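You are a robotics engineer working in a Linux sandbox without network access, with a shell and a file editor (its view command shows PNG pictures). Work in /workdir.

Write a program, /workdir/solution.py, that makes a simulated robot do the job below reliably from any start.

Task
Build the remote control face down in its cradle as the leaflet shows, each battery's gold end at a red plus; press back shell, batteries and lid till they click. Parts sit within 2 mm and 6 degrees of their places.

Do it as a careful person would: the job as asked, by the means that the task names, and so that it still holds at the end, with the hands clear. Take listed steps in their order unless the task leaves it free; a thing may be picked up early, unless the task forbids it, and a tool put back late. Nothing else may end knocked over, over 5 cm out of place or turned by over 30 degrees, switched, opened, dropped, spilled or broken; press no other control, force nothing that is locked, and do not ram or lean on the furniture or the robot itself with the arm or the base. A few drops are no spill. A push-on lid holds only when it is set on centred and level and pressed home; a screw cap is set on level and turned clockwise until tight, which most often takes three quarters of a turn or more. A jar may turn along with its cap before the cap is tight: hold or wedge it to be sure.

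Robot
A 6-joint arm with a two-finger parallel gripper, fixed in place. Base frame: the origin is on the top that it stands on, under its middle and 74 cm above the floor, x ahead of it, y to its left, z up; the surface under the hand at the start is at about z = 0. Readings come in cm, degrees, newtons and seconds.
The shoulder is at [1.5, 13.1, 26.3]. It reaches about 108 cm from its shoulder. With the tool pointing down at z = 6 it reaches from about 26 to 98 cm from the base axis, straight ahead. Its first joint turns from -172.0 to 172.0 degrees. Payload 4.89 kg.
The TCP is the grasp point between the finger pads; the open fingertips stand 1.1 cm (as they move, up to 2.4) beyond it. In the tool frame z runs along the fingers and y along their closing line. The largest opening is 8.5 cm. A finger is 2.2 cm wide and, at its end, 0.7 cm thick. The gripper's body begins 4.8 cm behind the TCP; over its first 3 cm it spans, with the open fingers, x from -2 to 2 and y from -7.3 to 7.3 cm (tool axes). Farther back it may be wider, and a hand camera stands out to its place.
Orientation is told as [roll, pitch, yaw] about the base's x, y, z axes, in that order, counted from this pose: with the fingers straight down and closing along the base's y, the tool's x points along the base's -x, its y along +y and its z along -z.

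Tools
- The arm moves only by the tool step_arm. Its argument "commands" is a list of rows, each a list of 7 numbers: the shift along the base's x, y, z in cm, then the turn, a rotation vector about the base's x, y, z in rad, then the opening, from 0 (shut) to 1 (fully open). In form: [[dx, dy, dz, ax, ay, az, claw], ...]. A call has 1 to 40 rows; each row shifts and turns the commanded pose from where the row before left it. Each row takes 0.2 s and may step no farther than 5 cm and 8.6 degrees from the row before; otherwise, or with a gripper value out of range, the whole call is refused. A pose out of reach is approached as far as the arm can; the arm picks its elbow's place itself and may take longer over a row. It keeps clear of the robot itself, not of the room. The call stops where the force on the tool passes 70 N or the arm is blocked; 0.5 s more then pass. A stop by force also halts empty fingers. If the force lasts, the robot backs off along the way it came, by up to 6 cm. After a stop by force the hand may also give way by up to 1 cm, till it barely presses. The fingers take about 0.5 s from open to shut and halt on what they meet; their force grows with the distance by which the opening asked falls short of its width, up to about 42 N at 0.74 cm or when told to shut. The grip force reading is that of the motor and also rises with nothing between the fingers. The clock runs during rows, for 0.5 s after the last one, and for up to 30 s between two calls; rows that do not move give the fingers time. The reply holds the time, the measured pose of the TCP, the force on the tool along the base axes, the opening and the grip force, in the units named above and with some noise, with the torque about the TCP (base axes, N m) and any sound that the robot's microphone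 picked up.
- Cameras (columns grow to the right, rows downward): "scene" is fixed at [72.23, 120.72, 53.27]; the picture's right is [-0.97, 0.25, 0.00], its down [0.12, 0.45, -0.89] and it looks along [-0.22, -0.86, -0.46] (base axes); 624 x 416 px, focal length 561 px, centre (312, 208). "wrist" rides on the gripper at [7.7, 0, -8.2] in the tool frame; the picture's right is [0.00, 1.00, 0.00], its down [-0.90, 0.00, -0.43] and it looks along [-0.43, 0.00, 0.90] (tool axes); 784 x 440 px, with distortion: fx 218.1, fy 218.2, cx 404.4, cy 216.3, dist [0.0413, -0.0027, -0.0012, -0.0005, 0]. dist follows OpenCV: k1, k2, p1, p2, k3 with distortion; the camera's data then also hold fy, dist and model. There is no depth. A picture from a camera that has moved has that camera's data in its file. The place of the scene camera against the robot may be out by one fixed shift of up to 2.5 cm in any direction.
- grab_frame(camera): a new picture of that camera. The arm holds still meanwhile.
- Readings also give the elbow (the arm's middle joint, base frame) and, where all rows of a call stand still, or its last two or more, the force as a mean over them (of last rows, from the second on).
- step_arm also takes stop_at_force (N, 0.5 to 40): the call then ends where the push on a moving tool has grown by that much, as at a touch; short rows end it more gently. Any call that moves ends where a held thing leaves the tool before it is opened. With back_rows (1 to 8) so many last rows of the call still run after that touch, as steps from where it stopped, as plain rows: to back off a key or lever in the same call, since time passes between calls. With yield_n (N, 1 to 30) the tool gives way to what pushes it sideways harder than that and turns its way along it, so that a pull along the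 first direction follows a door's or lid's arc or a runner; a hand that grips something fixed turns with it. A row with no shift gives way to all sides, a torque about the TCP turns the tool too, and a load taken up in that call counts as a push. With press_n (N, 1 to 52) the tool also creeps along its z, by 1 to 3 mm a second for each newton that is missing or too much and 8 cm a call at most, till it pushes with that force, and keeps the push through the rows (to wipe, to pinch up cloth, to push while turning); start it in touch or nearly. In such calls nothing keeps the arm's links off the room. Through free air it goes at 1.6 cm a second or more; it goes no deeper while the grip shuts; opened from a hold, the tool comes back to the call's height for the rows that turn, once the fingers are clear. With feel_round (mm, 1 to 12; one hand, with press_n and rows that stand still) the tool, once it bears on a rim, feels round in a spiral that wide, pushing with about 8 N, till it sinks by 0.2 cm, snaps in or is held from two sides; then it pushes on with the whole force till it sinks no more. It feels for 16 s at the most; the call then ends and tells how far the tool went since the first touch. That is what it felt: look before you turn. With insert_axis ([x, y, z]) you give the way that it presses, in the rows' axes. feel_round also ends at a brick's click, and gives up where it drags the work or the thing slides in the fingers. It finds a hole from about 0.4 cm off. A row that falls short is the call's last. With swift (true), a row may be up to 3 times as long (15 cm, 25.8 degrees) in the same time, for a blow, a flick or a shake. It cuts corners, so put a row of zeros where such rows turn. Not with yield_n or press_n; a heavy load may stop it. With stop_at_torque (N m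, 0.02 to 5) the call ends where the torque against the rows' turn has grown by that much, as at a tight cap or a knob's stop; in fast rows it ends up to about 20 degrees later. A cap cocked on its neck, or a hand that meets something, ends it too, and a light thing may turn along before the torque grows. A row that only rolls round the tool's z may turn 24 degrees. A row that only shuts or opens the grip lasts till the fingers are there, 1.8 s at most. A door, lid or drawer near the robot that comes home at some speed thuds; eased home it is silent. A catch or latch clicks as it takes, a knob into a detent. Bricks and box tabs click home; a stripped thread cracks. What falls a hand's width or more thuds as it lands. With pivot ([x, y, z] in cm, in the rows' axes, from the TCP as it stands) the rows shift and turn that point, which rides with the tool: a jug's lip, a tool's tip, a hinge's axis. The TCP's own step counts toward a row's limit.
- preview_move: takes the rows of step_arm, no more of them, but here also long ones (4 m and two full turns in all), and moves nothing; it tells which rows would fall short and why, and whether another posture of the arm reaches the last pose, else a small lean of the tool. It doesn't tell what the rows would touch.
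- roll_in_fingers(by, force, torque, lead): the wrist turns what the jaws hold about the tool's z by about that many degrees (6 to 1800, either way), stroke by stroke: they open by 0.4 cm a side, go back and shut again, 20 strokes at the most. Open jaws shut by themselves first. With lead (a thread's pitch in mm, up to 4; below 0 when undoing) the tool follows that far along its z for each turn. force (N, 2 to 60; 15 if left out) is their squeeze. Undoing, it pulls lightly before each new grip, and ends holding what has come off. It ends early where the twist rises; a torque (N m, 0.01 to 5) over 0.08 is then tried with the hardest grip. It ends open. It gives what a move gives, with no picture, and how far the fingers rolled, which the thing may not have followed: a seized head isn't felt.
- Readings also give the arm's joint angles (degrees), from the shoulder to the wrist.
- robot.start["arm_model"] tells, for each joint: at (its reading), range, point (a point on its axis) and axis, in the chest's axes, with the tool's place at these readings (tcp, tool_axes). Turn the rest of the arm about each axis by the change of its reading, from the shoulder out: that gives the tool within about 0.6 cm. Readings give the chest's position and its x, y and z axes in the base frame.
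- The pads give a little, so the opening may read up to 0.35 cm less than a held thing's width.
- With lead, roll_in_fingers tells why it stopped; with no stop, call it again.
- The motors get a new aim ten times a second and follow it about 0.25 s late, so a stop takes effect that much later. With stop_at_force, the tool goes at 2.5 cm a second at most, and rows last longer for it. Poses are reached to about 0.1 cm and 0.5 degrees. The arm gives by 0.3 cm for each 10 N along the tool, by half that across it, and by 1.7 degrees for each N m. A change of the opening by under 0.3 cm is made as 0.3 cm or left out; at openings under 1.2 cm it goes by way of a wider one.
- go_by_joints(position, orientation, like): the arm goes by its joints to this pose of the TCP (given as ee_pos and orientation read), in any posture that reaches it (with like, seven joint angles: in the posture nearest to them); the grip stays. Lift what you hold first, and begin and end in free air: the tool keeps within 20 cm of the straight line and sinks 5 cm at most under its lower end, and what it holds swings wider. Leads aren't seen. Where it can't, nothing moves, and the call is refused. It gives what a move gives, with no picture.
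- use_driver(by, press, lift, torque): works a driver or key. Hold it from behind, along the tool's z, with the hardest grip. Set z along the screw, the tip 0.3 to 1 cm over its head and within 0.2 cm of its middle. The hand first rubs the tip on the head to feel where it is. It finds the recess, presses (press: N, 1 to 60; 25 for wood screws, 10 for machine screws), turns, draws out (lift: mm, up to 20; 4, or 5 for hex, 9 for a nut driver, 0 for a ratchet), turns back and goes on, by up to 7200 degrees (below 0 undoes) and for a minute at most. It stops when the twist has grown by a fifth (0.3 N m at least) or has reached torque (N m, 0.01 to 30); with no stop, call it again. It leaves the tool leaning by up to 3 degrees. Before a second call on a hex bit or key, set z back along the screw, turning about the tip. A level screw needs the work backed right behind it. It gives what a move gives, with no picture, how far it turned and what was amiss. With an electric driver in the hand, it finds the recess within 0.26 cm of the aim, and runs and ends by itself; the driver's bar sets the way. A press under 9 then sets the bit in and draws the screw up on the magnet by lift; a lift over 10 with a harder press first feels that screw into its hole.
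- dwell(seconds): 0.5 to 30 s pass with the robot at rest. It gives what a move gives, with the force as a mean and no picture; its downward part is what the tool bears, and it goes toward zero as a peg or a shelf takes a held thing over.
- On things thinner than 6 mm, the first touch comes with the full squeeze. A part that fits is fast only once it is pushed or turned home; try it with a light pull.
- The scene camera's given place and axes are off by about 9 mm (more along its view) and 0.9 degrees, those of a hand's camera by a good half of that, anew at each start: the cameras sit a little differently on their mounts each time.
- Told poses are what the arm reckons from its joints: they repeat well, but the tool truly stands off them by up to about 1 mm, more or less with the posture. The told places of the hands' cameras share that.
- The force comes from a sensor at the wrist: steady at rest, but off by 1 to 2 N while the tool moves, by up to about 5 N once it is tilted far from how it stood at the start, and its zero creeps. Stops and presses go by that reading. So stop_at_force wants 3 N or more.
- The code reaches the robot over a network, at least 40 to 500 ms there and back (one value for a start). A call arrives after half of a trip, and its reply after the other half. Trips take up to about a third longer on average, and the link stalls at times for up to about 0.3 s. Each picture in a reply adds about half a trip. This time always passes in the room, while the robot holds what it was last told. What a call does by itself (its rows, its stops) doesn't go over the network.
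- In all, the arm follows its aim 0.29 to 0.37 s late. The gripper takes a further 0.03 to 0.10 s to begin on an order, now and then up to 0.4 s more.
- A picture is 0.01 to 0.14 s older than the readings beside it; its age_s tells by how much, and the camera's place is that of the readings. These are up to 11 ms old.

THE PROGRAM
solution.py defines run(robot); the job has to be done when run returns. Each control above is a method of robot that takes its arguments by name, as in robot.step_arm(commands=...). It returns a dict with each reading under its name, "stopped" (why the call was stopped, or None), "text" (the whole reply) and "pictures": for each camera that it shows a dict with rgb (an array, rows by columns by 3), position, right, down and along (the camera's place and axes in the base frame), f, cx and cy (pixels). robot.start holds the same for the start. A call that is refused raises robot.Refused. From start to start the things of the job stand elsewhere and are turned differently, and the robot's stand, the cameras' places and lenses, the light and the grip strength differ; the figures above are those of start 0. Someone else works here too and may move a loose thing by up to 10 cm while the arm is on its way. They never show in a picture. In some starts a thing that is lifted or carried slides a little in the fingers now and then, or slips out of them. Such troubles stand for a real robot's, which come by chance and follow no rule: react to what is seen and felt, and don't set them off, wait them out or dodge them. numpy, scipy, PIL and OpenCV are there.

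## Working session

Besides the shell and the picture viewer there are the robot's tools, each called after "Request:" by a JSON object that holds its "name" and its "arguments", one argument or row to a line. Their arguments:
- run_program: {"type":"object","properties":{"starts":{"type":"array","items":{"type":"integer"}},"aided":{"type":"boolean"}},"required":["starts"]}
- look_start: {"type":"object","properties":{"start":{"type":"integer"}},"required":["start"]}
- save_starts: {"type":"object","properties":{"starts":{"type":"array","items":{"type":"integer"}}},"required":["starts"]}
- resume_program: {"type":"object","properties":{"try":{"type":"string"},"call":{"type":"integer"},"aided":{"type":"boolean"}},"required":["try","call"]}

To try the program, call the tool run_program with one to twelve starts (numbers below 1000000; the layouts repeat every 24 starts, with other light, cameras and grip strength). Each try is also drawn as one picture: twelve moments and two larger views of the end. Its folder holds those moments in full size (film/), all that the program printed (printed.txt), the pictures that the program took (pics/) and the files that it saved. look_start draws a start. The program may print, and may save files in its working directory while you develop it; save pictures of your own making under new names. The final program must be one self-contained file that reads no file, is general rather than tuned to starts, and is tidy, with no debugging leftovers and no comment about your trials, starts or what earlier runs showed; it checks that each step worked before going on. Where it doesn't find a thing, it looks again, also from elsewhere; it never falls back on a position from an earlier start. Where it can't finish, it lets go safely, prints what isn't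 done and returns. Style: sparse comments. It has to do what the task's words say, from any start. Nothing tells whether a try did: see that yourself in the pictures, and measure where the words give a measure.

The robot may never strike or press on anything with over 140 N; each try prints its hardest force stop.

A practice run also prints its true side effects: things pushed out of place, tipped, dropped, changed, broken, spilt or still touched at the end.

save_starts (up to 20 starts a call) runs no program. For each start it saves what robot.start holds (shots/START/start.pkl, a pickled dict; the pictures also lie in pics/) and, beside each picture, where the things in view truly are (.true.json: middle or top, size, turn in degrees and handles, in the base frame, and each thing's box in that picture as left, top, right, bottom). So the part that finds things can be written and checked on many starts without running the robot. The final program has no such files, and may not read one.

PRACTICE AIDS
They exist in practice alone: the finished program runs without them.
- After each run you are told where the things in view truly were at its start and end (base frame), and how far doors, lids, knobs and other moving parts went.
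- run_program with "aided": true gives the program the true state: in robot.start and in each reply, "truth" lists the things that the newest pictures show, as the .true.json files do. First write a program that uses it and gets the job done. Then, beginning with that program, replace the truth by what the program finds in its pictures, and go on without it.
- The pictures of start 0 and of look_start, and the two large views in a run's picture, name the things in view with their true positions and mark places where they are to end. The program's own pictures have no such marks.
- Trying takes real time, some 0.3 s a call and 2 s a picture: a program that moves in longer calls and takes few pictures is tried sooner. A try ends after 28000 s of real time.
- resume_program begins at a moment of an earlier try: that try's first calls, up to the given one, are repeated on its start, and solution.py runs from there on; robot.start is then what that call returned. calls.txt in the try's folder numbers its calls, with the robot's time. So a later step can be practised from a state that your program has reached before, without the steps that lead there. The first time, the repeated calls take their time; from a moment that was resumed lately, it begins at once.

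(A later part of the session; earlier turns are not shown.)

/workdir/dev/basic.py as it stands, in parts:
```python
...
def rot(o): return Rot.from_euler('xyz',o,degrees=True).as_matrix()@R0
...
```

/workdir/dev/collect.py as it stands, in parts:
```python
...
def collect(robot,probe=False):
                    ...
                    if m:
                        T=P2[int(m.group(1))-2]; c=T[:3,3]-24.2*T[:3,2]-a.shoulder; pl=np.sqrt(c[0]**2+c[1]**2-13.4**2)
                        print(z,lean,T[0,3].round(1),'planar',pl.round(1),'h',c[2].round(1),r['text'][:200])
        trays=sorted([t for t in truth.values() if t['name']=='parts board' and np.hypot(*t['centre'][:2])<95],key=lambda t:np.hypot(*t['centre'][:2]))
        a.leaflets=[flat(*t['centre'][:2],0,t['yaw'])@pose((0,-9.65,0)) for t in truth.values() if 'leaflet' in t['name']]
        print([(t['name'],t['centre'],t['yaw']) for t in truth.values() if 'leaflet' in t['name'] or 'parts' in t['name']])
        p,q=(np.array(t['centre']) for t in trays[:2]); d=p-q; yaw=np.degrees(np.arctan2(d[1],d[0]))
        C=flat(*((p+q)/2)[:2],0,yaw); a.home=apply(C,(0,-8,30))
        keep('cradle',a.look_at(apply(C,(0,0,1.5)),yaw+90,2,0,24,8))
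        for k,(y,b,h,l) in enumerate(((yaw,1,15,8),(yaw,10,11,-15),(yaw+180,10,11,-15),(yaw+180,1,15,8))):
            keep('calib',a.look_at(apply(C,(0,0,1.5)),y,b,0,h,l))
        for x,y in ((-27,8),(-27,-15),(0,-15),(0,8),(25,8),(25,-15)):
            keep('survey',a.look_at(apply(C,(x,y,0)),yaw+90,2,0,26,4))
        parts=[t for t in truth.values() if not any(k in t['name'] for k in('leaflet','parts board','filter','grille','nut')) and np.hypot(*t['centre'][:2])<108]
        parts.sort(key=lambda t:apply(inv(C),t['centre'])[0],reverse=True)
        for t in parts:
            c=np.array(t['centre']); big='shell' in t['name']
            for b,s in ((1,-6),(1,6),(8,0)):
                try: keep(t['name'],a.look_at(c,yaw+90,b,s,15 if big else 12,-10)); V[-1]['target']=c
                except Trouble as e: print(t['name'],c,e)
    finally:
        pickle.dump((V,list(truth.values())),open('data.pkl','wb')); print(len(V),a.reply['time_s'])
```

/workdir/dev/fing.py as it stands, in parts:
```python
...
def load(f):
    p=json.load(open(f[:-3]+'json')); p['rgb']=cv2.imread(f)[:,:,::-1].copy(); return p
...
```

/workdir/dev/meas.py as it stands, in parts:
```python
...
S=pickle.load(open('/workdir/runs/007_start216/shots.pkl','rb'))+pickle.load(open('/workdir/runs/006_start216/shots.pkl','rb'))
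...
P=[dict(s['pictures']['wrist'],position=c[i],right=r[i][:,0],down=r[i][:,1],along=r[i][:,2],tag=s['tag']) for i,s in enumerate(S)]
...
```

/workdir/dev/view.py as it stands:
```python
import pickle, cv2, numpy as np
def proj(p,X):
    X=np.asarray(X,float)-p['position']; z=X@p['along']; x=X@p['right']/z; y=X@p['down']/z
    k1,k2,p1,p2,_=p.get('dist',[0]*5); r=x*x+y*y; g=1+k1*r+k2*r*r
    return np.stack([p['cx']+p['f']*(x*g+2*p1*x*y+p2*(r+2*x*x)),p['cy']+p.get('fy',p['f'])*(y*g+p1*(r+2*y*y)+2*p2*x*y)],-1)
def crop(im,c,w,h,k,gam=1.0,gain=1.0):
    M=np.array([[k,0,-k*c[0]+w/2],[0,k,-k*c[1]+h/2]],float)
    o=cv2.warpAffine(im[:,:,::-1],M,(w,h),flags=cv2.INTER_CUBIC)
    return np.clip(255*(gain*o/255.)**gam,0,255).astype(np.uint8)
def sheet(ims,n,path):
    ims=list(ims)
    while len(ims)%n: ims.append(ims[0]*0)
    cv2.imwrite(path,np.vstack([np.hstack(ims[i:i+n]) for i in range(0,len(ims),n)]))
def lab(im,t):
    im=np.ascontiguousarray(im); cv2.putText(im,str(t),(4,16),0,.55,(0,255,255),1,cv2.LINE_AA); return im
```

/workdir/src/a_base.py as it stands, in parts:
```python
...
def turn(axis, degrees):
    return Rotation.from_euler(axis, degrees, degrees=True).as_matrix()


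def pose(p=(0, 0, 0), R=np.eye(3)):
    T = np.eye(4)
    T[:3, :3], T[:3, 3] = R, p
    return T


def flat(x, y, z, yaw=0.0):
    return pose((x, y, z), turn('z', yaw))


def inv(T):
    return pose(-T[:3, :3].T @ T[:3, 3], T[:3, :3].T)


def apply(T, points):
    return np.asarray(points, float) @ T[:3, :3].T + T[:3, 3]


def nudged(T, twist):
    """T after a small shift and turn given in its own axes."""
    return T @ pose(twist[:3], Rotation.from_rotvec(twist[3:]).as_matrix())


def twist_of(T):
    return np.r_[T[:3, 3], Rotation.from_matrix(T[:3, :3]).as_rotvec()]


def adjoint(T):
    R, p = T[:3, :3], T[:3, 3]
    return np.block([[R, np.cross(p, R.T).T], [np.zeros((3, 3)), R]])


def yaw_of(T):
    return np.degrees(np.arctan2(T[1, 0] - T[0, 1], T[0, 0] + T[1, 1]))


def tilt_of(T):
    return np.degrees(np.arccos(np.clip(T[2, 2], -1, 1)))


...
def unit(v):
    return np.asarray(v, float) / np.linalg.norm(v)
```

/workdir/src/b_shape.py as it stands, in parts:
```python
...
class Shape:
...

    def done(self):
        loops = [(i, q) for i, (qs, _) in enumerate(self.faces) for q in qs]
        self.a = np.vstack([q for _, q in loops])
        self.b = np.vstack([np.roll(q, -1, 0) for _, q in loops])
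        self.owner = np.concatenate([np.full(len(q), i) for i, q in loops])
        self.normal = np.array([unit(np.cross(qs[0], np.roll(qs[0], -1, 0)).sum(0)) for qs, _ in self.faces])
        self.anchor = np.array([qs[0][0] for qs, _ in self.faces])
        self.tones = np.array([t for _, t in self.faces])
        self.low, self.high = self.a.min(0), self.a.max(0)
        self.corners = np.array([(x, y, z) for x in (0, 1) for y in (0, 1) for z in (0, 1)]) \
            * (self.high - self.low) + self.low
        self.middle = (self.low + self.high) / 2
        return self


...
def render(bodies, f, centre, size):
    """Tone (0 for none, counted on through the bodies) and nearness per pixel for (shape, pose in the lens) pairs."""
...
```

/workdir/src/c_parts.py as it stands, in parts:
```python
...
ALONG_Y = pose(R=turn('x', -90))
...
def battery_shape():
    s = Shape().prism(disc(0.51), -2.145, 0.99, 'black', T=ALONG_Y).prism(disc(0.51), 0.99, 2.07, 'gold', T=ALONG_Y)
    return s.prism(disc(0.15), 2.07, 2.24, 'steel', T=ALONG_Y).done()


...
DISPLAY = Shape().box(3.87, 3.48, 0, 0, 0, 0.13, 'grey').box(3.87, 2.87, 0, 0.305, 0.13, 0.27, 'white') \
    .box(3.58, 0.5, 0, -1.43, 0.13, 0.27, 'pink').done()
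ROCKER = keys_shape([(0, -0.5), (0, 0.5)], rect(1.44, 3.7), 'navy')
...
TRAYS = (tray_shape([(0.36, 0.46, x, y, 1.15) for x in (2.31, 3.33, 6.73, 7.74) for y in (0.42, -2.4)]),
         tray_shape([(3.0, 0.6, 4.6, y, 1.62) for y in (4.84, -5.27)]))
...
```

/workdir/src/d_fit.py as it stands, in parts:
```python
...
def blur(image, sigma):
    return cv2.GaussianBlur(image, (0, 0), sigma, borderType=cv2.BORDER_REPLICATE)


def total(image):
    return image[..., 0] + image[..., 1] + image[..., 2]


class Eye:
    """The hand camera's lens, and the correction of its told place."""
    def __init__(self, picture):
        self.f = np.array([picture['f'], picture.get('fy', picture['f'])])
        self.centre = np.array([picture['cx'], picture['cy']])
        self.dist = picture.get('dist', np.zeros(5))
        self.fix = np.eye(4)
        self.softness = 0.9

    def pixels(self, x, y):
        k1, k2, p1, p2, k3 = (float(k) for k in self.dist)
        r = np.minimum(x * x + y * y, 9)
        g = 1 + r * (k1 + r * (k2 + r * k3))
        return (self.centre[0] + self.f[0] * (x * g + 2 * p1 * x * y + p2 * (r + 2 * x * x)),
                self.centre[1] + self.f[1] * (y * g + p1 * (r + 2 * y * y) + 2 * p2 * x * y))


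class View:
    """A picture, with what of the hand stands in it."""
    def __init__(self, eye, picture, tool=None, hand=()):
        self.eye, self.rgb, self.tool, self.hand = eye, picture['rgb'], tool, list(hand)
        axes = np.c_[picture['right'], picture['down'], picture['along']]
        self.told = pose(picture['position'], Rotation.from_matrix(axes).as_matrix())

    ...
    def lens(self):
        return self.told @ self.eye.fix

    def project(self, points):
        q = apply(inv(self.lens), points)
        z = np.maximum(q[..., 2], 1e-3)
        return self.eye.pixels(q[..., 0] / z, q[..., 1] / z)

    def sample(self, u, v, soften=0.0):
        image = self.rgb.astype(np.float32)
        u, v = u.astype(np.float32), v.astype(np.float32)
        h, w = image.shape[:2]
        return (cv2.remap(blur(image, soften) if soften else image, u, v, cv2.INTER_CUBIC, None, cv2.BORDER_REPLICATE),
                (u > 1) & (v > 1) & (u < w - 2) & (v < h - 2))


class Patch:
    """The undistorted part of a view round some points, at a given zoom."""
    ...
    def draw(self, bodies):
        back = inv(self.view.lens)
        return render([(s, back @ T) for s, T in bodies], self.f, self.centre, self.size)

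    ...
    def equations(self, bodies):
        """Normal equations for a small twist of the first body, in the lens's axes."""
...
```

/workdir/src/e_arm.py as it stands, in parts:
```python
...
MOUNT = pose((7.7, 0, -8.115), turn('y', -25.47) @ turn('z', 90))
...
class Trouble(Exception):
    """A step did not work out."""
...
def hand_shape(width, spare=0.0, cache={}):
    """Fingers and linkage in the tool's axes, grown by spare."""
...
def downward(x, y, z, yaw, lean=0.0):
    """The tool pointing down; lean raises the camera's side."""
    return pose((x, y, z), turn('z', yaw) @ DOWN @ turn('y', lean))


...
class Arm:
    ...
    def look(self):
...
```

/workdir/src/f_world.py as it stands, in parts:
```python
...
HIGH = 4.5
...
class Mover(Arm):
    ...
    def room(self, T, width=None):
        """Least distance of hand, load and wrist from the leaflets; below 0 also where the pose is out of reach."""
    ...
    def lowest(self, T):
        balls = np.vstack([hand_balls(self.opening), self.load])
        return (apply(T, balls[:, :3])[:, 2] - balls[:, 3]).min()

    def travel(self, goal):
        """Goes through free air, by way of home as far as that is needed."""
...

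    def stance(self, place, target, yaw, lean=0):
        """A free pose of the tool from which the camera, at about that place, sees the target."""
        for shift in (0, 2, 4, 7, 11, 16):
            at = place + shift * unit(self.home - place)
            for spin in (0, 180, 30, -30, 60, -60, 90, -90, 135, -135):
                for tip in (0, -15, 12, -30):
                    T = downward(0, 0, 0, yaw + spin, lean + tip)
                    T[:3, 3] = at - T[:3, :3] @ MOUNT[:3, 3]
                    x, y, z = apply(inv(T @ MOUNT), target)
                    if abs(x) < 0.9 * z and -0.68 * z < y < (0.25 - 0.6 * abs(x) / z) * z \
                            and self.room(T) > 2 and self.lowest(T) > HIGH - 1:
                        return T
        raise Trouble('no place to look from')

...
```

View /workdir/tmp/a.png

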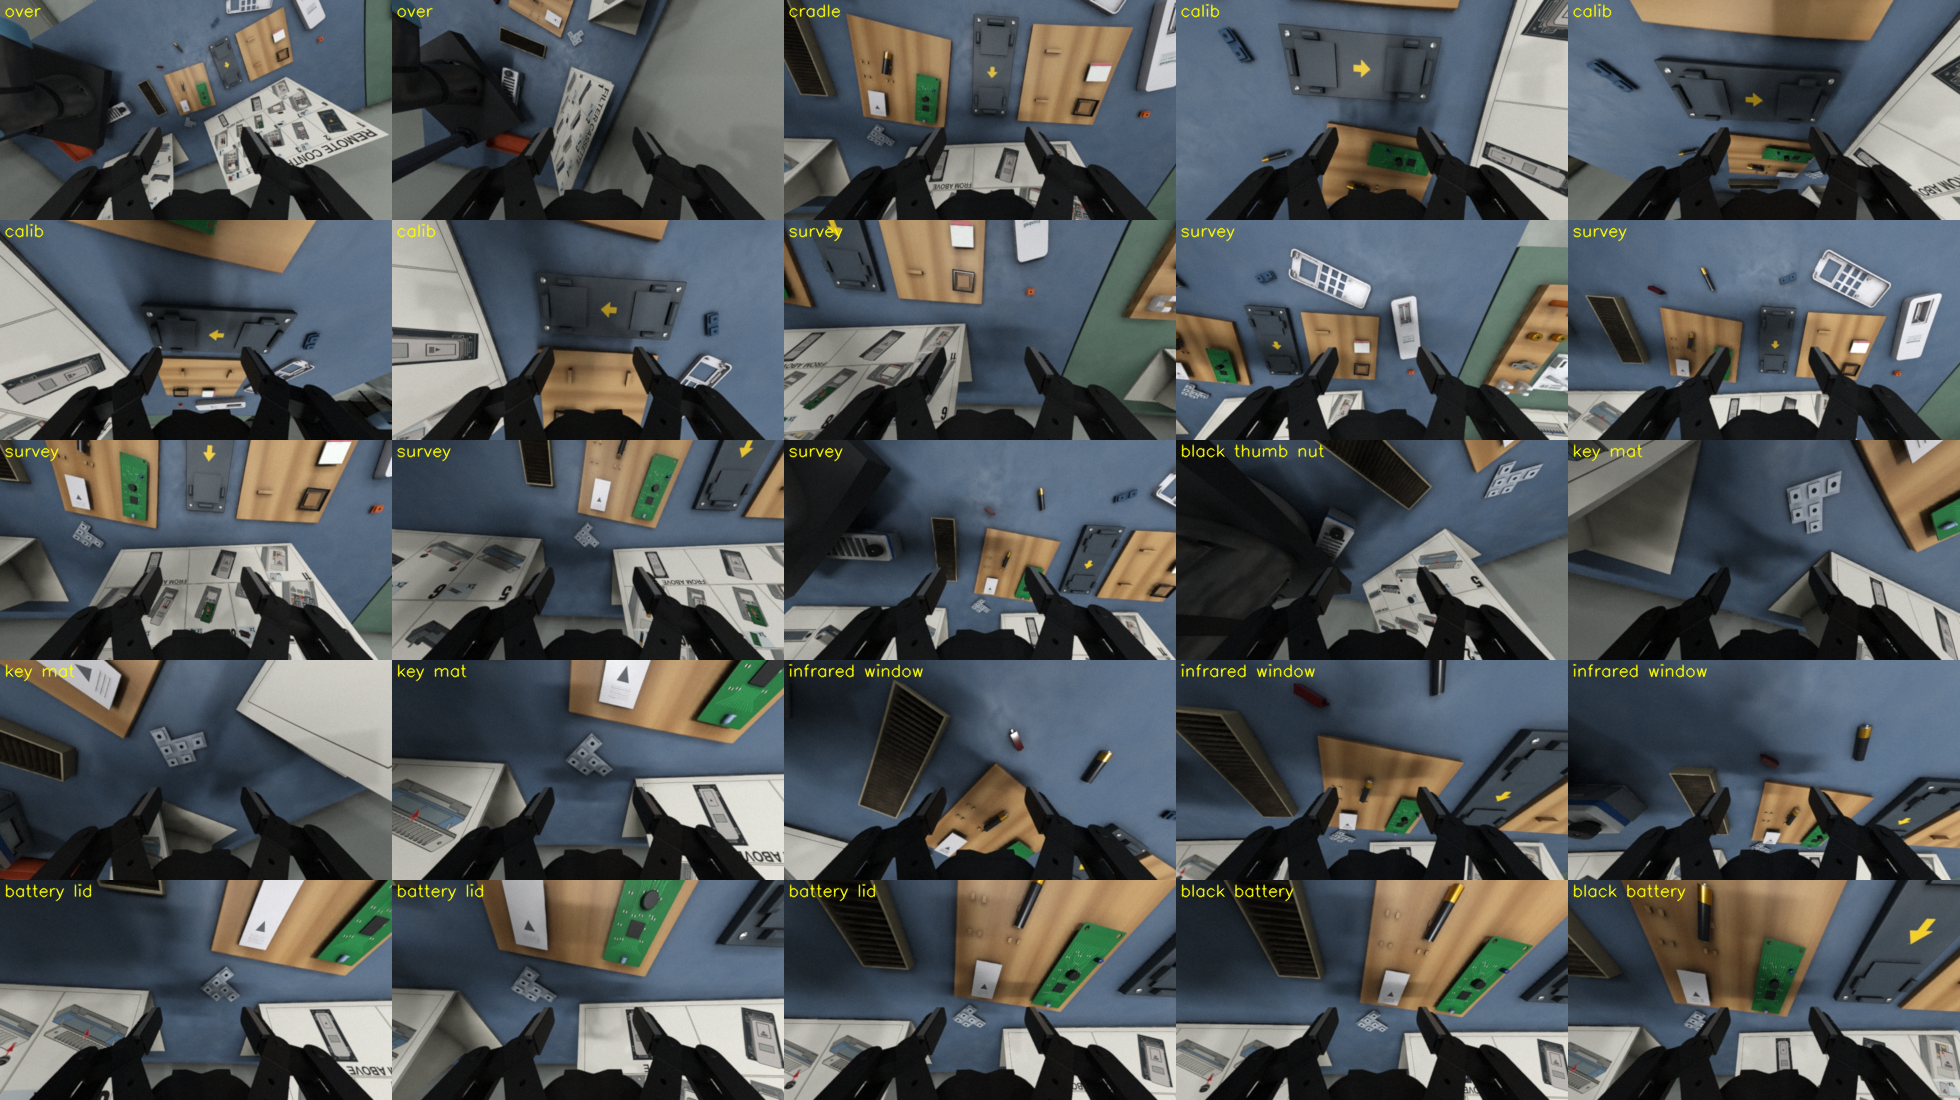

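```bash
cd /workdir; python - <<'E'
s=open('src/f_world.py').read()
a=s.index("    def stance"); 
s=s[:a]+'''    def stance(self, place, target, yaw):
        """A free pose of the tool from which the camera, at about that place, sees the target."""
        for shift in (0, 2, 4, 7, 11, 16):
            at = place + shift * unit(self.home - place)
            for spin in (0, 30, -30, 60, -60, 180, 90, -90, 135, -135):
                ahead, _, below = turn('z', -yaw - spin) @ (target - at)
                for tip in (0, -10, 10, -22):
                    T = downward(0, 0, 0, yaw + spin, 9 - np.degrees(np.arctan2(ahead, -below)) + tip)
                    T[:3, 3] = at - T[:3, :3] @ MOUNT[:3, 3]
                    x, _, z = apply(inv(T @ MOUNT), target)
                    if abs(x) < 0.8 * z and T[2, 2] < -0.7 and self.room(T) > 2 and self.lowest(T) > HIGH - 1:
                        return T
        raise Trouble('no place to look from')

    def look_at(self, target, yaw, back=0.0, side=0.0, height=13.5):
        self.travel(self.stance(target + turn('z', yaw) @ (-back, side, height), target, yaw))
        return self.look()
'''
open('src/f_world.py','w').write(s)
s=open('dev/collect.py').read()
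s=s.replace("2,0,24,8)","2,0,24)").replace("y,b,0,h,l)","y,b,0,h)").replace("2,0,26,4)","3,0,26)").replace("15 if big else 12,-10)","15 if big else 12.5)").replace("((1,-6),(1,6),(8,0))","((2.5,-5.5),(2.5,5.5),(9,0))").replace("'nut')","'nut','dust')")
open('dev/collect.py','w').write(s)
E
```

```text
(no output)
```

Request:
{"name": "run_program", "arguments": {
  "starts": [1,2,3,4],
  "aided": true
}}

```text
start 1: the program crashed; ended at 8 s after 5 calls; force stops 0; side effects: none; picture: runs/011_start1/film.png
truly, at the start (base frame, cm): front shell middle [79.0, -22.9, 1.2], turned 162.0 degrees; display frame middle [73.2, -22.5, 1.7], turned 173.0 degrees; display middle [73.8, -15.0, 1.7], turned 178.0 degrees; key mat middle [23.9, -22.4, 0.9], turned 14.0 degrees; temperature rocker middle [49.7, -5.6, 0.4], turned -84.0 degrees; power key middle [54.6, 2.7, 0.4], turned -95.0 degrees; infrared window middle [58.3, -1.3, 0.6], turned -159.0 degrees; circuit board middle [38.8, -17.5, 2.1], turned -170.0 degrees; back shell middle [92.0, -10.8, 0.8], turned 171.0 degrees; black battery middle [30.2, -15.3, 1.5], turned -168.0 degrees; black battery middle [24.5, -32.4, 0.5], turned -178.0 degrees; battery lid middle [29.5, -22.4, 1.7], turned -168.0 degrees; remote control leaflet middle [52.1, -47.7, 13.3], turned 175.0 degrees; parts board middle [33.1, -15.6, 0.8], turned -168.0 degrees; clogged filter middle [14.5, -16.9, 0.8], turned -90.0 degrees
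truly, at the end (base frame, cm): front shell middle [79.0, -22.9, 1.2], turned 162.0 degrees; display frame middle [73.2, -22.5, 1.7], turned 173.0 degrees; display middle [73.8, -15.0, 1.7], turned 178.0 degrees; key mat middle [23.9, -22.4, 0.9], turned 14.0 degrees; temperature rocker middle [49.7, -5.6, 0.4], turned -84.0 degrees; power key middle [54.6, 2.7, 0.4], turned -95.0 degrees; infrared window middle [58.3, -1.3, 0.6], turned -159.0 degrees; circuit board middle [38.8, -17.5, 2.1], turned -170.0 degrees; back shell middle [92.0, -10.8, 0.8], turned 171.0 degrees; black battery middle [30.2, -15.3, 1.5], turned -168.0 degrees; black battery middle [24.5, -32.4, 0.5], turned -178.0 degrees; battery lid middle [29.5, -22.4, 1.7], turned -168.0 degrees; remote control leaflet middle [52.1, -47.7, 13.3], turned 175.0 degrees; parts board middle [33.1, -15.6, 0.8], turned -168.0 degrees
[('remote control leaflet', [52.1, -47.7, 13.3], 175.0), ('parts board', [33.1, -15.6, 0.8], -168.0)]
2 8.2
Traceback (most recent call last):
  File "solution.py", line 3, in run
    def run(robot): collect(robot)
                    ~~~~~~~^^^^^^^
  File "/workdir/dev/collect.py", line 32, in collect
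    p,q=(np.array(t['centre']) for t in trays[:2]); d=p-q; yaw=np.degrees(np.arctan2(d[1],d[0]))
    ^^^
ValueError: not enough values to unpack (expected 2, got 1)

start 2: the program crashed; ended at 7 s after 5 calls; force stops 0; side effects: none; picture: runs/011_start2/film.png
truly, at the start (base frame, cm): front shell middle [64.6, 31.0, 2.0], turned 64.0 degrees; display frame middle [75.9, 25.7, 1.7], turned -142.0 degrees; display middle [71.0, 31.3, 1.8], turned -137.0 degrees; key mat middle [47.7, 36.6, 0.4], turned -173.0 degrees; temperature rocker middle [56.9, 23.9, 0.9], turned 124.0 degrees; power key middle [65.9, 25.9, 1.2], turned 57.0 degrees; infrared window middle [41.9, 23.8, 0.6], turned 24.0 degrees; circuit board middle [51.0, 2.7, 2.1], turned -140.0 degrees; back shell middle [78.5, 42.9, 0.8], turned 58.0 degrees; black battery middle [30.8, 13.1, 0.5], turned -132.0 degrees; black battery middle [34.3, 3.1, 1.3], turned -103.0 degrees; battery lid middle [45.3, -6.2, 1.7], turned -138.0 degrees
truly, at the end (base frame, cm): front shell middle [64.6, 31.0, 2.0], turned 64.0 degrees; display frame middle [75.9, 25.7, 1.7], turned -142.0 degrees; display middle [71.0, 31.3, 1.8], turned -137.0 degrees; key mat middle [47.7, 36.6, 0.4], turned -173.0 degrees; temperature rocker middle [56.9, 23.9, 0.9], turned 124.0 degrees; power key middle [65.9, 25.9, 1.2], turned 57.0 degrees; infrared window middle [41.9, 23.8, 0.6], turned 24.0 degrees; circuit board middle [51.0, 2.7, 2.1], turned -140.0 degrees; back shell middle [78.5, 42.9, 0.8], turned 58.0 degrees; black battery middle [30.8, 13.1, 0.5], turned -132.0 degrees; black battery middle [34.3, 3.1, 1.3], turned -103.0 degrees; battery lid middle [45.3, -6.2, 1.7],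 turned -138.0 degrees; remote control leaflet middle [69.0, -10.1, 13.3], turned -144.0 degrees; filter cassette leaflet middle [34.1, -45.5, 13.3], turned -135.0 degrees
[('parts board', [45.1, 1.4, 0.8], -138.0), ('remote control leaflet', [69.0, -10.1, 13.3], -144.0), ('filter cassette leaflet', [34.1, -45.5, 13.3], -135.0)]
2 7.0
Traceback (most recent call last):
  File "solution.py", line 3, in run
    def run(robot): collect(robot)
                    ~~~~~~~^^^^^^^
  File "/workdir/dev/collect.py", line 32, in collect
    p,q=(np.array(t['centre']) for t in trays[:2]); d=p-q; yaw=np.degrees(np.arctan2(d[1],d[0]))
    ^^^
ValueError: not enough values to unpack (expected 2, got 1)

start 3: the program ran to its end; ended at 153 s after 99 calls; force stops 0; side effects: none; picture: runs/011_start3/film.png
truly, at the start (base frame, cm): front shell middle [83.5, 38.6, 2.0], turned -136.0 degrees; display frame middle [79.5, 33.0, 1.7], turned -136.0 degrees; display middle [73.9, 38.1, 1.7], turned -131.0 degrees; key mat middle [51.2, 37.8, 0.4], turned -136.0 degrees; temperature rocker middle [59.3, 46.6, 0.4], turned 153.0 degrees; power key middle [78.7, 21.4, 0.4], turned 42.0 degrees; infrared window middle [44.1, 27.6, 0.6], turned 62.0 degrees; circuit board middle [52.3, 5.9, 2.1], turned -132.0 degrees; back shell middle [89.9, 44.3, 0.8], turned -44.0 degrees; black battery middle [31.0, 17.3, 0.5], turned 98.0 degrees; black battery middle [38.4, 0.9, 1.4], turned -118.0 degrees; battery lid middle [47.9, -3.7, 1.7], turned -130.0 degrees; parts board middle [46.7, 3.8, 0.8], turned -130.0 degrees; parts board middle [71.9, 32.9, 0.8], turned -133.0 degrees; clogged filter middle [32.8, -5.2, 0.8], turned -45.0 degrees
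truly, at the end (base frame, cm): front shell middle [83.5, 38.6, 2.0], turned -136.0 degrees; display frame middle [79.5, 33.0, 1.7], turned -136.0 degrees; display middle [73.9, 38.1, 1.7], turned -131.0 degrees; key mat middle [51.2, 37.8, 0.4], turned -136.0 degrees; temperature rocker middle [59.3, 46.6, 0.4], turned 153.0 degrees; power key middle [78.7, 21.4, 0.4], turned 42.0 degrees; infrared window middle [44.1, 27.6, 0.6], turned 62.0 degrees; circuit board middle [52.3, 5.9, 2.1], turned -132.0 degrees; back shell middle [89.9, 44.3, 0.8], turned -44.0 degrees; black battery middle [31.0, 17.3, 0.5], turned 98.0 degrees; black battery middle [38.4, 0.9, 1.4], turned -118.0 degrees; battery lid middle [47.9, -3.7, 1.7], turned -130.0 degrees; parts board middle [71.9, 32.9, 0.8], turned -133.0 degrees; louvre bracket middle [109.0, 57.6, 2.3], turned -135.0 degrees; louvre bracket middle [112.6, 61.1, 2.3], turned -135.0 degrees; parts block middle [102.7, 67.5, 1.4], turned -135.0 degrees
[('parts board', [46.7, 3.8, 0.8], -130.0), ('parts board', [71.9, 32.9, 0.8], -133.0), ('filter cassette leaflet', [37.7, -41.9, 13.3], -135.0)]
49 152.6

start 4: the program crashed; ended at 8 s after 5 calls; force stops 0; side effects: none; picture: runs/011_start4/film.png
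truly, at the start (base frame, cm): front shell middle [47.6, 42.9, 1.1], turned 128.0 degrees; display frame middle [78.8, 31.5, 1.7], turned -138.0 degrees; display middle [73.5, 36.8, 1.7], turned -133.0 degrees; key mat middle [43.7, 35.3, 0.4], turned -121.0 degrees; temperature rocker middle [67.1, 24.3, 1.2], turned 33.0 degrees; power key middle [68.3, 43.8, 0.8], turned -105.0 degrees; infrared window middle [35.8, 17.0, 0.6], turned -83.0 degrees; circuit board middle [53.5, 9.0, 2.1], turned -138.0 degrees; back shell middle [86.9, 46.8, 0.8], turned -89.0 degrees; black battery middle [38.6, 23.2, 0.5], turned 82.0 degrees; black battery middle [31.1, 25.8, 0.5], turned 171.0 degrees; battery lid middle [48.1, -0.1, 1.7], turned -136.0 degrees
truly, at the end (base frame, cm): front shell middle [47.6, 42.9, 1.1], turned 128.0 degrees; display frame middle [78.8, 31.5, 1.7], turned -138.0 degrees; display middle [73.5, 36.8, 1.7], turned -133.0 degrees; key mat middle [43.7, 35.3, 0.4], turned -121.0 degrees; temperature rocker middle [67.1, 24.3, 1.2], turned 33.0 degrees; power key middle [68.3, 43.8, 0.8], turned -105.0 degrees; infrared window middle [35.8, 17.0, 0.6], turned -83.0 degrees; circuit board middle [53.5, 9.0, 2.1], turned -138.0 degrees; back shell middle [86.9, 46.8, 0.8], turned -89.0 degrees; black battery middle [38.6, 23.2, 0.5], turned 82.0 degrees; black battery middle [31.1, 25.8, 0.5], turned 171.0 degrees; battery lid middle [48.1, -0.1, 1.7], turned -136.0 degrees; filter cassette leaflet middle [37.7, -41.9, 13.3], turned -135.0 degrees
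[('parts board', [47.7, 7.6, 0.8], -136.0), ('filter cassette leaflet', [37.7, -41.9, 13.3], -135.0)]
2 7.8
Traceback (most recent call last):
  File "solution.py", line 3, in run
    def run(robot): collect(robot)
                    ~~~~~~~^^^^^^^
  File "/workdir/dev/collect.py", line 32, in collect
    p,q=(np.array(t['centre']) for t in trays[:2]); d=p-q; yaw=np.degrees(np.arctan2(d[1],d[0]))
    ^^^
ValueError: not enough values to unpack (expected 2, got 1)
```

```bash
cd /workdir; cat > /tmp/c.py <<'E'
import sys; sys.path[:0]=['/workdir/src','/workdir/dev']
from f_world import *
import pickle
from meas import P,S
from basic import rot
np.set_printoptions(precision=2,suppress=True,linewidth=200)
SH=dict(front=FRONT,back=BACK,power=POWER,frame=FRAME,disp=DISPLAY,cradle=CRADLE,rocker=ROCKER,batt=BATTERY,ir=WINDOW,pcb=BOARD,lid=LID,mat=MAT)
PO={k:pickle.load(open(f'/workdir/tmp/par_{k}.pkl','rb'))[1] for k in SH}; PO['ir']=flat(29.077,19.98,0,18.86)
eye=Eye(P[0])
bodies=[(SH[k],PO[k]) for k in SH]+[(TRAYS[0],flat(44.716,14.82,0,-142.49)),(TRAYS[1],flat(67.835,41.38,0,-135.22))]
names=np.array(['table']+[f'{k}.{p}' for k,(s,_) in zip(list(SH)+['t','t'],bodies) for p in s.paints])
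M=np.array([[1/3,1/3,1/3],[1,0,-1],[-.5,1,-.5]])
D={}
for i,p in enumerate(P):
    n=p['tag'].split('_')[0]
    if n not in SH or i%2: continue
    tool=pose(S[i]['ee_pos'],rot(S[i]['orientation'])); v=View(eye,p,tool,[(hand_shape(8.5,.3),tool)])
    pt=Patch(v,apply(PO[n],SH[n].corners),1,20); t,_=pt.draw(bodies)
    lab=np.unique(names,return_inverse=True); l=lab[1][t]
    f=np.log(np.maximum(pt.image,0)+6)@M.T
    for k in np.unique(l):
        m=cv2.erode(((l==k)&pt.valid).astype(np.uint8),np.ones((3,3)))>0
        D.setdefault(lab[0][k],[]).append(f[m])
ref=np.median(np.vstack(D['table']),0); print(ref,np.exp(ref[0])-6)
for k in sorted(D):
    a=np.vstack(D[k])-ref
    if len(a)>20: print(f'{k:14s}',len(a),*[np.percentile(a[:,j],[5,50,95]) for j in range(3)])
# table / white across starts
for s in list(range(0,24,2))+[48,216]:
    im=pickle.load(open(f'/workdir/shots/{s}/start.pkl','rb'))['pictures']['wrist']['rgb'][:240]
    f=(np.log(blur(im.astype(np.float32),1.5)+6)@M.T).reshape(-1,3)
    t=np.median(f[(f[:,1]<-.3)&(f[:,0]>3.8)],0); w=f[f[:,1]>.4]; 
    print(s,t,'wood',np.median(w,0)-t if len(w)>200 else '')
E
OMP_NUM_THREADS=1 python /tmp/c.py
```

```text
[ 4.45 -0.31 -0.01] 79.33462825254277
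back.black     218 [-1.13 -0.65 -0.1 ] [0.31 0.33 0.36] [-0.05 -0.02  0.01]
back.red       481 [-1.27 -0.22  0.07] [0.72 1.2  1.65] [-0.6  -0.42 -0.22]
back.white     275318 [-0.03  0.76  1.03] [0.29 0.31 0.32] [-0.02 -0.01  0.  ]
batt.black     23563 [-1.78 -1.2  -0.41] [-0.04  0.2   0.3 ] [-0.06 -0.01  0.05]
batt.gold      9624 [-1.31 -0.57  0.47] [0.22 1.75 2.06] [0.02 0.43 0.54]
batt.steel     266 [-0.64 -0.25  0.77] [-0.07  0.25  0.33] [-0.01  0.01  0.04]
cradle.slate   1038815 [-1.21 -0.29  0.13] [0.09 0.15 0.21] [-0.01  0.01  0.04]
cradle.steel   5359 [-0.53  0.35  1.01] [0.25 0.31 0.37] [-0.01  0.01  0.03]
cradle.yellow  14809 [-0.28  0.35  0.61] [1.41 1.83 2.25] [0.39 0.56 0.75]
disp.grey      1919 [-0.56 -0.19  0.15] [0.38 0.51 0.7 ] [-0.05  0.08  0.12]
disp.pink      12813 [-0.22  0.07  0.36] [0.81 0.87 0.91] [-0.41 -0.38 -0.31]
disp.white     68713 [0.42 0.6  0.92] [0.32 0.33 0.35] [0.01 0.02 0.03]
frame.black    52414 [-2.14 -1.27 -0.24] [0.23 0.36 0.9 ] [-0.05  0.01  0.07]
front.white    266727 [-0.42  0.57  0.96] [0.22 0.31 0.32] [-0.03 -0.01 -0.  ]
ir.ruby        9426 [-2.08 -1.5  -0.73] [0.29 1.07 1.44] [-0.67 -0.43 -0.15]
lid.slate      2418 [-0.78 -0.55  0.16] [0.19 0.24 0.3 ] [-0.03 -0.01  0.02]
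lid.white      108493 [0.21 0.39 0.86] [0.3  0.31 0.34] [-0.02 -0.01  0.  ]
mat.black      1125 [-1.37 -0.97 -0.54] [0.2  0.28 0.34] [-0.04 -0.01  0.03]
mat.grey       29049 [-0.13  0.3   0.67] [0.18 0.2  0.22] [-0.01 -0.    0.01]
pcb.black      19255 [-1.95 -1.16 -0.33] [0.14 0.31 0.37] [-0.03  0.02  0.44]
pcb.green      184338 [-0.94 -0.63  0.07] [-0.11  0.01  0.22] [0.42 0.68 0.82]
pcb.grey       1507 [-0.47  0.08  0.56] [-0.13 -0.01  1.06] [-0.03 -0.    0.07]
pcb.navy       1452 [-1.74 -1.2   0.07] [-1.01 -0.65 -0.23] [-0.13  0.02  0.38]
power.black    52 [-1.07 -0.98 -0.92] [0.29 0.51 1.15] [-0.12 -0.04  0.01]
power.orange   949 [-0.52 -0.11 -0.01] [1.42 1.73 1.91] [-0.12 -0.05 -0.01]
rocker.black   994 [-1.29 -0.97 -0.57] [-0.1   0.26  0.32] [-0.04 -0.    0.04]
rocker.navy    19336 [-1.26 -0.46 -0.04] [-0.42 -0.29 -0.16] [-0.01  0.03  0.06]
t.wood         502676 [-0.89  0.21  0.6 ] [0.75 0.91 1.04] [0.01 0.06 0.08]
table          2756032 [-0.73  0.    0.48] [-0.07  0.    1.01] [-0.02  0.    0.07]
0 [ 4.73 -0.36  0.  ] wood [-0.2   0.99  0.06]
2 [ 4.48 -0.33  0.02] wood [0.26 1.04 0.07]
4 [ 4.48 -0.35  0.01] wood 
6 [ 4.51 -0.39  0.02] wood [0.3  1.01 0.06]
8 [ 4.48 -0.42 -0.  ] wood [0.23 0.88 0.04]
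10 [ 4.49 -0.34 -0.01] wood [0.27 1.03 0.07]
12 [ 4.18 -0.32  0.  ] wood [0.66 0.91 0.05]
14 [ 4.8  -0.42  0.  ] wood [-0.1   0.98  0.06]
16 [ 4.84 -0.3  -0.  ] wood [0.14 0.89 0.05]
18 [ 4.62 -0.34  0.02] wood [-0.16  0.97  0.06]
20 [ 4.5  -0.34  0.01] wood [0.28 1.04 0.07]
22 [ 4.69 -0.32  0.  ] wood [0.34 0.86 0.05]
48 [ 4.61 -0.35  0.  ] wood [0.21 0.99 0.07]
216 [ 4.78 -0.32 -0.01] wood [0.22 0.87 0.05]
```

```bash
cd /workdir; cat > src/g_find.py <<'E'
from f_world import *  # dev


# ---------------------------------------------------------------- finding shapes in pictures

# Log brightness, red - blue and green - magenta against the table top, then the spreads of brightness and of hue.
PAINTS = {
    'table': (0, 0, 0, 0.45, 0.06), 'wood': (0.15, 0.93, 0.05, 0.45, 0.1), 'slate': (-0.35, 0.15, 0.01, 0.4, 0.05),
    'white': (0.55, 0.31, 0, 0.35, 0.05), 'grey': (0.3, 0.2, 0, 0.3, 0.05), 'black': (-1.2, 0.28, 0, 0.5, 0.12),
    'navy': (-0.5, -0.29, 0.03, 0.4, 0.1), 'orange': (-0.1, 1.65, -0.05, 0.4, 0.2), 'green': (-0.55, 0, 0.66, 0.4, 0.14),
    'ruby': (-1.3, 0.95, -0.38, 0.5, 0.22), 'pink': (0.1, 0.85, -0.36, 0.3, 0.1), 'gold': (-0.3, 1.6, 0.4, 0.6, 0.22),
    'yellow': (0.35, 1.8, 0.55, 0.3, 0.22), 'red': (-0.1, 1.1, -0.38, 0.5, 0.25), 'steel': (0.2, 0.3, 0, 0.6, 0.07)}
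GROUNDS = ('table', 'wood', 'slate', 'white', 'black')
OPPONENT = np.float32([[1 / 3, 1 / 3, 1 / 3], [1, 0, -1], [-0.5, 1, -0.5]])


def tints(image):
    return cv2.transform(np.log(np.maximum(image, 0) + 6), OPPONENT)


def table_tint(view):
    """The blue of the table top as this camera shows it."""
    t = tints(blur(view.rgb.astype(np.float32), 1.5))[:240:3, ::3].reshape(-1, 3)
    t = t[t[:, 0] > np.median(t[:, 0]) - 0.7]
    blue = np.percentile(t[:, 1], 6)
    for _ in range(4):
        tint = np.median(t[np.abs(t[:, 1] - blue) < 0.09], 0)
        blue = tint[1]
    return tint


def misfit(tint, paint):
    *mean, bright, hue = PAINTS[paint]
    d = (tint - np.float32(mean)) / np.float32([bright, hue, 0.7 * hue])
    return 3 * np.log1p(total(d * d) / 5) + np.float32(np.log(bright * hue * hue))


def edges(tint):
    """Edge directions as doubled-angle vectors, near unit length where the edge is clear."""
    tint = blur(tint * np.float32([1, 0.6, 0.6]), 0.8)
    gx, gy = (cv2.Sobel(tint, -1, *d, scale=0.125) for d in ((1, 0), (0, 1)))
    xx, yy = total(gx * gx), total(gy * gy)
    return np.dstack([xx - yy, 2 * total(gx * gy)]) / (xx + yy + 0.03 ** 2)[..., None]


class Plan:
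    """A view redrawn from straight above, on a level grid round a point."""

    def __init__(self, view, spot, half, scale, known=()):
        self.spot, self.scale, self.n = spot, scale, int(half * scale)
        offset = view.lens[:3, 3] - spot
        self.back = inv(pose(view.lens[:3, 3], np.diag([1.0, -1, -1])))
        self.f, self.centre = scale * offset[2], self.n + scale * offset[:2] * (1, -1)
        self.drift = -scale * offset[:2] * (1, -1) / offset[2]
        steps = np.arange(-self.n, self.n + 1) / scale
        self.points = spot + np.dstack([*np.meshgrid(steps, -steps), np.zeros((len(steps),) * 2)])
        detail = view.eye.f[0] / np.linalg.norm(offset) / scale
        image, self.valid = view.sample(*view.project(self.points), max(0.6, 0.45 * detail))
        self.valid &= view.clear_of_hand(self.points)
        self.tint = tints(image) - view.eye.table
        self.edges = edges(self.tint) * cv2.erode(self.valid.astype(np.uint8), np.ones((5, 5)))[..., None]
        self.misfits = {}
        tone, _ = render([(s, self.back @ T) for s, T in known], self.f, self.centre, self.valid.shape)
        self.known = tone, np.array([''] + [p for s, _ in known for p in s.paints])

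    def odds(self, paint):
        """From -1 to 1, how much more a pixel looks like the paint than like a background."""
        for p in (paint, *GROUNDS):
            if p not in self.misfits:
                self.misfits[p] = misfit(self.tint, p)
        rival = np.min([self.misfits[p] for p in GROUNDS if p != paint], 0)
        odds = np.tanh(0.4 * (rival - self.misfits[paint])) * self.valid
        tone, paints = self.known
        taken = cv2.dilate((paints == paint)[tone].astype(np.uint8), np.ones((3, 3))) > 0
        return np.where(taken, np.minimum(odds, 0), odds).astype(np.float32)

    def seek(self, shape):
        self.shape, self.paints = shape, sorted(set(shape.paints) - {'steel'})
        odds = [self.odds(p) for p in self.paints]
        self.cues = [*odds, np.maximum(odds[self.paints.index(shape.lead)], 0), *cv2.split(self.edges)]
        self.index = np.array([-1] + [self.paints.index(p) if p != 'steel' else -1 for p in shape.paints])
        return self

    def match(self, T, reach):
        """The shape's score for shifts from T of up to reach pixels."""
        shape, P = self.shape, self.back @ T
        q = apply(P, shape.corners)
        q = self.f * q[:, :2] / q[:, 2:] + self.centre
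        low = np.floor(q.min(0)).astype(int) - 5
        w, h = np.ceil(q.max(0)).astype(int) + 6 - low
        tone, near = render([(shape, P)], self.f, self.centre - low, (w, h))
        inside = tone > 0
        look = np.float32([(0, 0, 0)] + [PAINTS[p][:3] for p in shape.paints])
        look[shape.tones + 1, 0] += 0.35 * (shape.normal @ T[2, :3] - 1)
        tint = look[tone]
        tint[inside, 0] -= np.minimum(0.6 * (1 / near[inside] - 1 / near.max()), 0.3)
        outline = edges(tint)
        masks = [(self.index[tone] == i).astype(np.float32) for i in range(len(self.paints))]
        shares = [m.sum() ** 0.5 for m in masks]
        ring = cv2.dilate(inside.astype(np.float32), np.ones((9, 9))) - cv2.dilate(inside.astype(np.float32), None)
        stencil = [m / max(s * sum(shares), 1) for m, s in zip(masks, shares)] + [-0.7 * ring / ring.sum()] \
            + list(cv2.split(outline / (outline ** 2).sum()))
        score = 0
        for cue, weights in zip(self.cues, stencil):
            window = cv2.warpAffine(cue, np.float32([[1, 0, reach - low[0]], [0, 1, reach - low[1]]]),
                                    (w + 2 * reach, h + 2 * reach), flags=cv2.INTER_NEAREST)
            score = score + cv2.matchTemplate(window, weights, cv2.TM_CCORR)
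        return score / 2


def spots(shape, views, height, size, scale, half, known=()):
    """Places where the views show a blot of the shape's leading paint, best first."""
    found = []
    for view in views:
        plan = Plan(view, np.r_[(view.lens[:3, 3] + 0.3 * half * view.lens[:3, 2])[:2], height], half, scale, known)
        odds = np.maximum(plan.odds(shape.lead), 0)
        blot = blur(odds, size * scale) - blur(odds + 0.3 * ~plan.valid.astype(bool), 2.2 * size * scale).astype(np.float32)
        peaks = (blot >= cv2.dilate(blot, np.ones((2 * int(1.5 * size * scale) + 1,) * 2))) & (blot > 0.02)
        found += zip(blot[peaks], plan.points[peaks])
    kept = []
    for _, p in sorted(found, key=lambda f: -f[0]):
        if all(np.linalg.norm(p - q) > 2 * size + 1 for q in kept):
            kept.append(p)
    return kept


def search(shape, turns, spot, views, reach, scale, rises=(0,), known=()):
    """For each orientation, the best pose near spot and its score; best first."""
    half = reach + np.linalg.norm(shape.high - shape.middle) + 2
    plans = [Plan(view, spot, half, scale, known).seek(shape) for view in views]
    n, found = int(reach * scale), []
    shifts = np.round([[p.drift * dz for p in plans] for dz in rises]).astype(int)
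    extra = int(np.abs(shifts).max())
    for R in turns:
        T = pose(spot - R @ shape.middle, R)
        maps = [p.match(T, n + extra) for p in plans]
        scores = np.array([sum(m[y:y + 2 * n + 1, x:x + 2 * n + 1] for m, (x, y) in zip(maps, row + extra))
                           for row in shifts]) / len(plans)
        k, i, j = np.unravel_index(scores.argmax(), scores.shape)
        found.append((scores.max(), pose(((j - n) / scale, (n - i) / scale, rises[k])) @ T))
    return sorted(found, key=lambda f: -f[0])


def spins(step, middle=0.0, span=360):
    return [turn('z', middle + a) for a in np.arange(-span / 2, span / 2, step) + step / 2]
E
python - <<'E'
s=open('/workdir/src/d_fit.py').read()
s=s.replace('''    def sample(self''','''    def clear_of_hand(self, points):
        if self.cover is None:
            hand = [(s, inv(self.lens) @ T) for s, T in self.hand]
            self.cover = render(hand, 100.0, np.array([200.0, 110.0]), (400, 220))[0] > 0
        q = apply(inv(self.lens), points)
        q = np.clip(100 * q[..., :2] / np.maximum(q[..., 2:], 1e-3) + (200.5, 110.5), 0, (399, 219)).astype(int)
        return ~self.cover[q[..., 1], q[..., 0]]

    def sample(self''')
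s=s.replace("self.eye, self.rgb, self.tool, self.hand = eye, picture['rgb'], tool, list(hand)","self.eye, self.rgb, self.tool, self.hand, self.cover = eye, picture['rgb'], tool, list(hand), None")
s=s.replace("        self.softness = 0.9\n","        self.softness = 0.9\n        self.table = None\n")
s+='''

def calibrate(eye, bodies, views, others=(), zooms=(0.5, 1, 2), rounds=4):
    """Corrects the camera's place on the hand together with the poses of some level (shape, pose) bodies."""
    poses, levels = [T for _, T in bodies], [flat(*T[:3, 3], yaw_of(T)) for _, T in bodies]
    hold = 1 / np.square([0.5] * 3 + [0.012] * 3 + [3, 3, 0.1, 0.002, 0.002, 0.3] * len(bodies))
    for zoom in np.repeat(zooms, rounds):
        H = np.diag(hold)
        g = -hold * np.concatenate([twist_of(eye.fix)] + [twist_of(inv(L) @ T) for L, T in zip(levels, poses)])
        placed = [(s, T) for (s, _), T in zip(bodies, poses)]
        for i, (shape, T) in enumerate(placed):
            for view in views:
                patch = Patch(view, apply(T, shape.corners), zoom)
                h, b = patch.equations([placed[i], *placed[:i], *placed[i + 1:], *others])
                J = np.zeros((6, len(g)))
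                J[:, :6], J[:, 6 * i + 6:6 * i + 12] = -np.eye(6), adjoint(inv(view.lens) @ T)
                H, g = H + J.T @ h @ J, g + J.T @ b
        step = np.linalg.solve(H, g).reshape(-1, 6) * 1.3
        eye.fix, poses = nudged(eye.fix, step[0]), [nudged(T, d) for T, d in zip(poses, step[1:])]
    return poses
'''
open('/workdir/src/d_fit.py','w').write(s)
s=open('/workdir/src/b_shape.py').read()
s=s.replace("    def done(self):\n","    def done(self, lead=None):\n        \"\"\"lead: the paint that gives the body away.\"\"\"\n        self.lead = lead or self.paints[0]\n")
open('/workdir/src/b_shape.py','w').write(s)
s=open('/workdir/src/c_parts.py').read()
s=s.replace("2.24, 'steel', T=ALONG_Y).done()","2.24, 'steel', T=ALONG_Y).done('gold')").replace("0.27, 'pink').done()","0.27, 'pink').done('white')")
open('/workdir/src/c_parts.py','w').write(s)
E
cat > dev/data.py <<'E'
import sys; sys.path[:0]=['/workdir/src','/workdir/dev']
from g_find import *
import pickle,glob,time
from view import sheet,lab,crop
np.set_printoptions(precision=2,suppress=True,linewidth=200)
def mkview(eye,pic,width=8.5):
    v=View(eye,pic); v.tool=v.told@inv(MOUNT); v.width=width; v.hand=[(hand_shape(width,.15),v.tool)]; return v
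def load(S):
    V,T=pickle.load(open(sorted(glob.glob(f'/workdir/runs/*_start{S}/data.pkl'))[-1],'rb'))
    eye=Eye(V[0]['pic']); out=[]
    for d in V:
        v=mkview(eye,d['pic'],d['width']); v.tag=d['tag']; v.target=d.get('target'); out.append(v)
    eye.table=table_tint(out[0])
    return eye,out,T
def overlay(v,bodies,zoom=3,gain=1.4,size=None,pts=None,margin=14):
    pt=Patch(v,apply(bodies[0][1],bodies[0][0].corners) if pts is None else pts,zoom,margin); t,_=pt.draw(bodies)
    im,_=v.sample(*v.eye.pixels(pt.x,pt.y)); im=np.clip(255*(gain*np.maximum(im[:,:,::-1],0)/255)**.7,0,255).astype(np.uint8)
    e=np.zeros(t.shape,bool); e[:-1,:-1]=(t[1:,:-1]!=t[:-1,:-1])|(t[:-1,1:]!=t[:-1,:-1])
    im[e]=(.45*im[e]+.55*np.array([255,0,255])).astype(np.uint8)
    if size:
        o=np.zeros((size[1],size[0],3),np.uint8); k=min(1,size[0]/im.shape[1],size[1]/im.shape[0]); im=cv2.resize(im,None,fx=k,fy=k,interpolation=cv2.INTER_AREA)[:size[1],:size[0]]; o[:im.shape[0],:im.shape[1]]=im; im=o
    return im
def pp(T): return '(%.2f %.2f %.2f y%.1f t%.1f)'%(*T[:3,3],yaw_of(T),tilt_of(T))
E
cat > /tmp/s.py <<'E'
import sys; sys.path[:0]=['/workdir/dev']
from data import *
for S in range(5):
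    eye,V,T=load(S); t0=time.time(); print(S,eye.table,[(t['centre'],t['yaw']) for t in T if t['name']=='parts board'])
    for v in V[:2]:
        sp=spots(TRAYS[1],[v],.8,6,1.5,60)
        for p in sp[:4]:
            f=search(TRAYS[1],spins(4,0,180),p,[v],5,2.5); print('   ',p.round(0),round(f[0][0],2),pp(f[0][1]),end='')
        print()
    print(time.time()-t0)
E
OMP_NUM_THREADS=1 python /tmp/s.py
```

```text
0 [ 4.63 -0.35  0.  ] [([44.7, 14.8, 0.8], -142.0), ([67.9, 41.4, 0.8], -135.0)]
    [67. 40.  1.] 0.88 (67.24 41.41 -0.01 y44.0 t0.0)    [42. 16.  1.] 0.72 (44.31 15.14 -0.01 y36.0 t0.0)    [ -3. -36.   1.] -0.06 (-1.96 -40.59 -0.01 y-88.0 t0.0)
    [ -6. -28.   1.] 0.17 (-8.77 -31.64 -0.01 y48.0 t0.0)    [42.  9.  1.] 0.26 (44.83 13.82 -0.01 y32.0 t0.0)
0.6305816173553467
1 [ 4.5  -0.38  0.02] [([33.1, -15.6, 0.8], -168.0)]
    [ 68. -16.   1.] 0.81 (68.65 -16.25 -0.01 y-4.0 t0.0)    [29. -9.  1.] 0.41 (33.18 -13.99 -0.01 y8.0 t0.0)
    [ 68. -17.   1.] 0.82 (69.10 -16.23 -0.01 y-4.0 t0.0)    [ 32. -14.   1.] 0.71 (33.63 -15.29 -0.01 y12.0 t0.0)
0.5021917819976807
2 [ 4.57 -0.3   0.01] [([45.1, 1.4, 0.8], -138.0)]
    [43.  2.  1.] 0.72 (44.90 1.71 -0.01 y40.0 t0.0)    [69. 23.  1.] 0.68 (68.10 26.24 -0.01 y40.0 t0.0)    [ -9. -41.   1.] 0.27 (-7.23 -45.62 -0.01 y44.0 t0.0)    [103.  57.   1.] 0.34 (105.70 62.24 -0.01 y40.0 t0.0)
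    [42.  2.  1.] 0.63 (45.09 1.59 -0.01 y40.0 t0.0)
0.6281278133392334
3 [ 4.81 -0.4   0.01] [([46.7, 3.8, 0.8], -130.0), ([71.9, 32.9, 0.8], -133.0)]
    [73. 32.  1.] 0.89 (72.57 32.93 -0.01 y48.0 t0.0)    [45.  4.  1.] 0.71 (46.97 3.73 -0.01 y52.0 t0.0)    [ -5. -41.   1.] 0.28 (-4.37 -44.01 -0.01 y44.0 t0.0)    [109.  57.   1.] 0.08 (113.37 61.59 -0.01 y32.0 t0.0)
    [44.  3.  1.] 0.53 (46.72 3.73 -0.01 y52.0 t0.0)
0.6274547576904297
4 [ 4.77 -0.31  0.01] [([47.7, 7.6, 0.8], -136.0)]
    [70. 30.  1.] 0.83 (70.08 30.55 -0.01 y44.0 t0.0)    [44.  7.  1.] 0.76 (46.88 6.68 -0.01 y44.0 t0.0)    [ -6. -41.   1.] 0.28 (-5.79 -45.19 -0.01 y48.0 t0.0)    [104.  57.   1.] 0.2 (108.08 62.28 -0.01 y36.0 t0.0)
    [44.  6.  1.] 0.5 (46.35 7.22 -0.01 y44.0 t0.0)    [ -9. -33.   1.] 0.03 (-11.52 -37.45 -0.01 y44.0 t0.0)
0.7582647800445557
```

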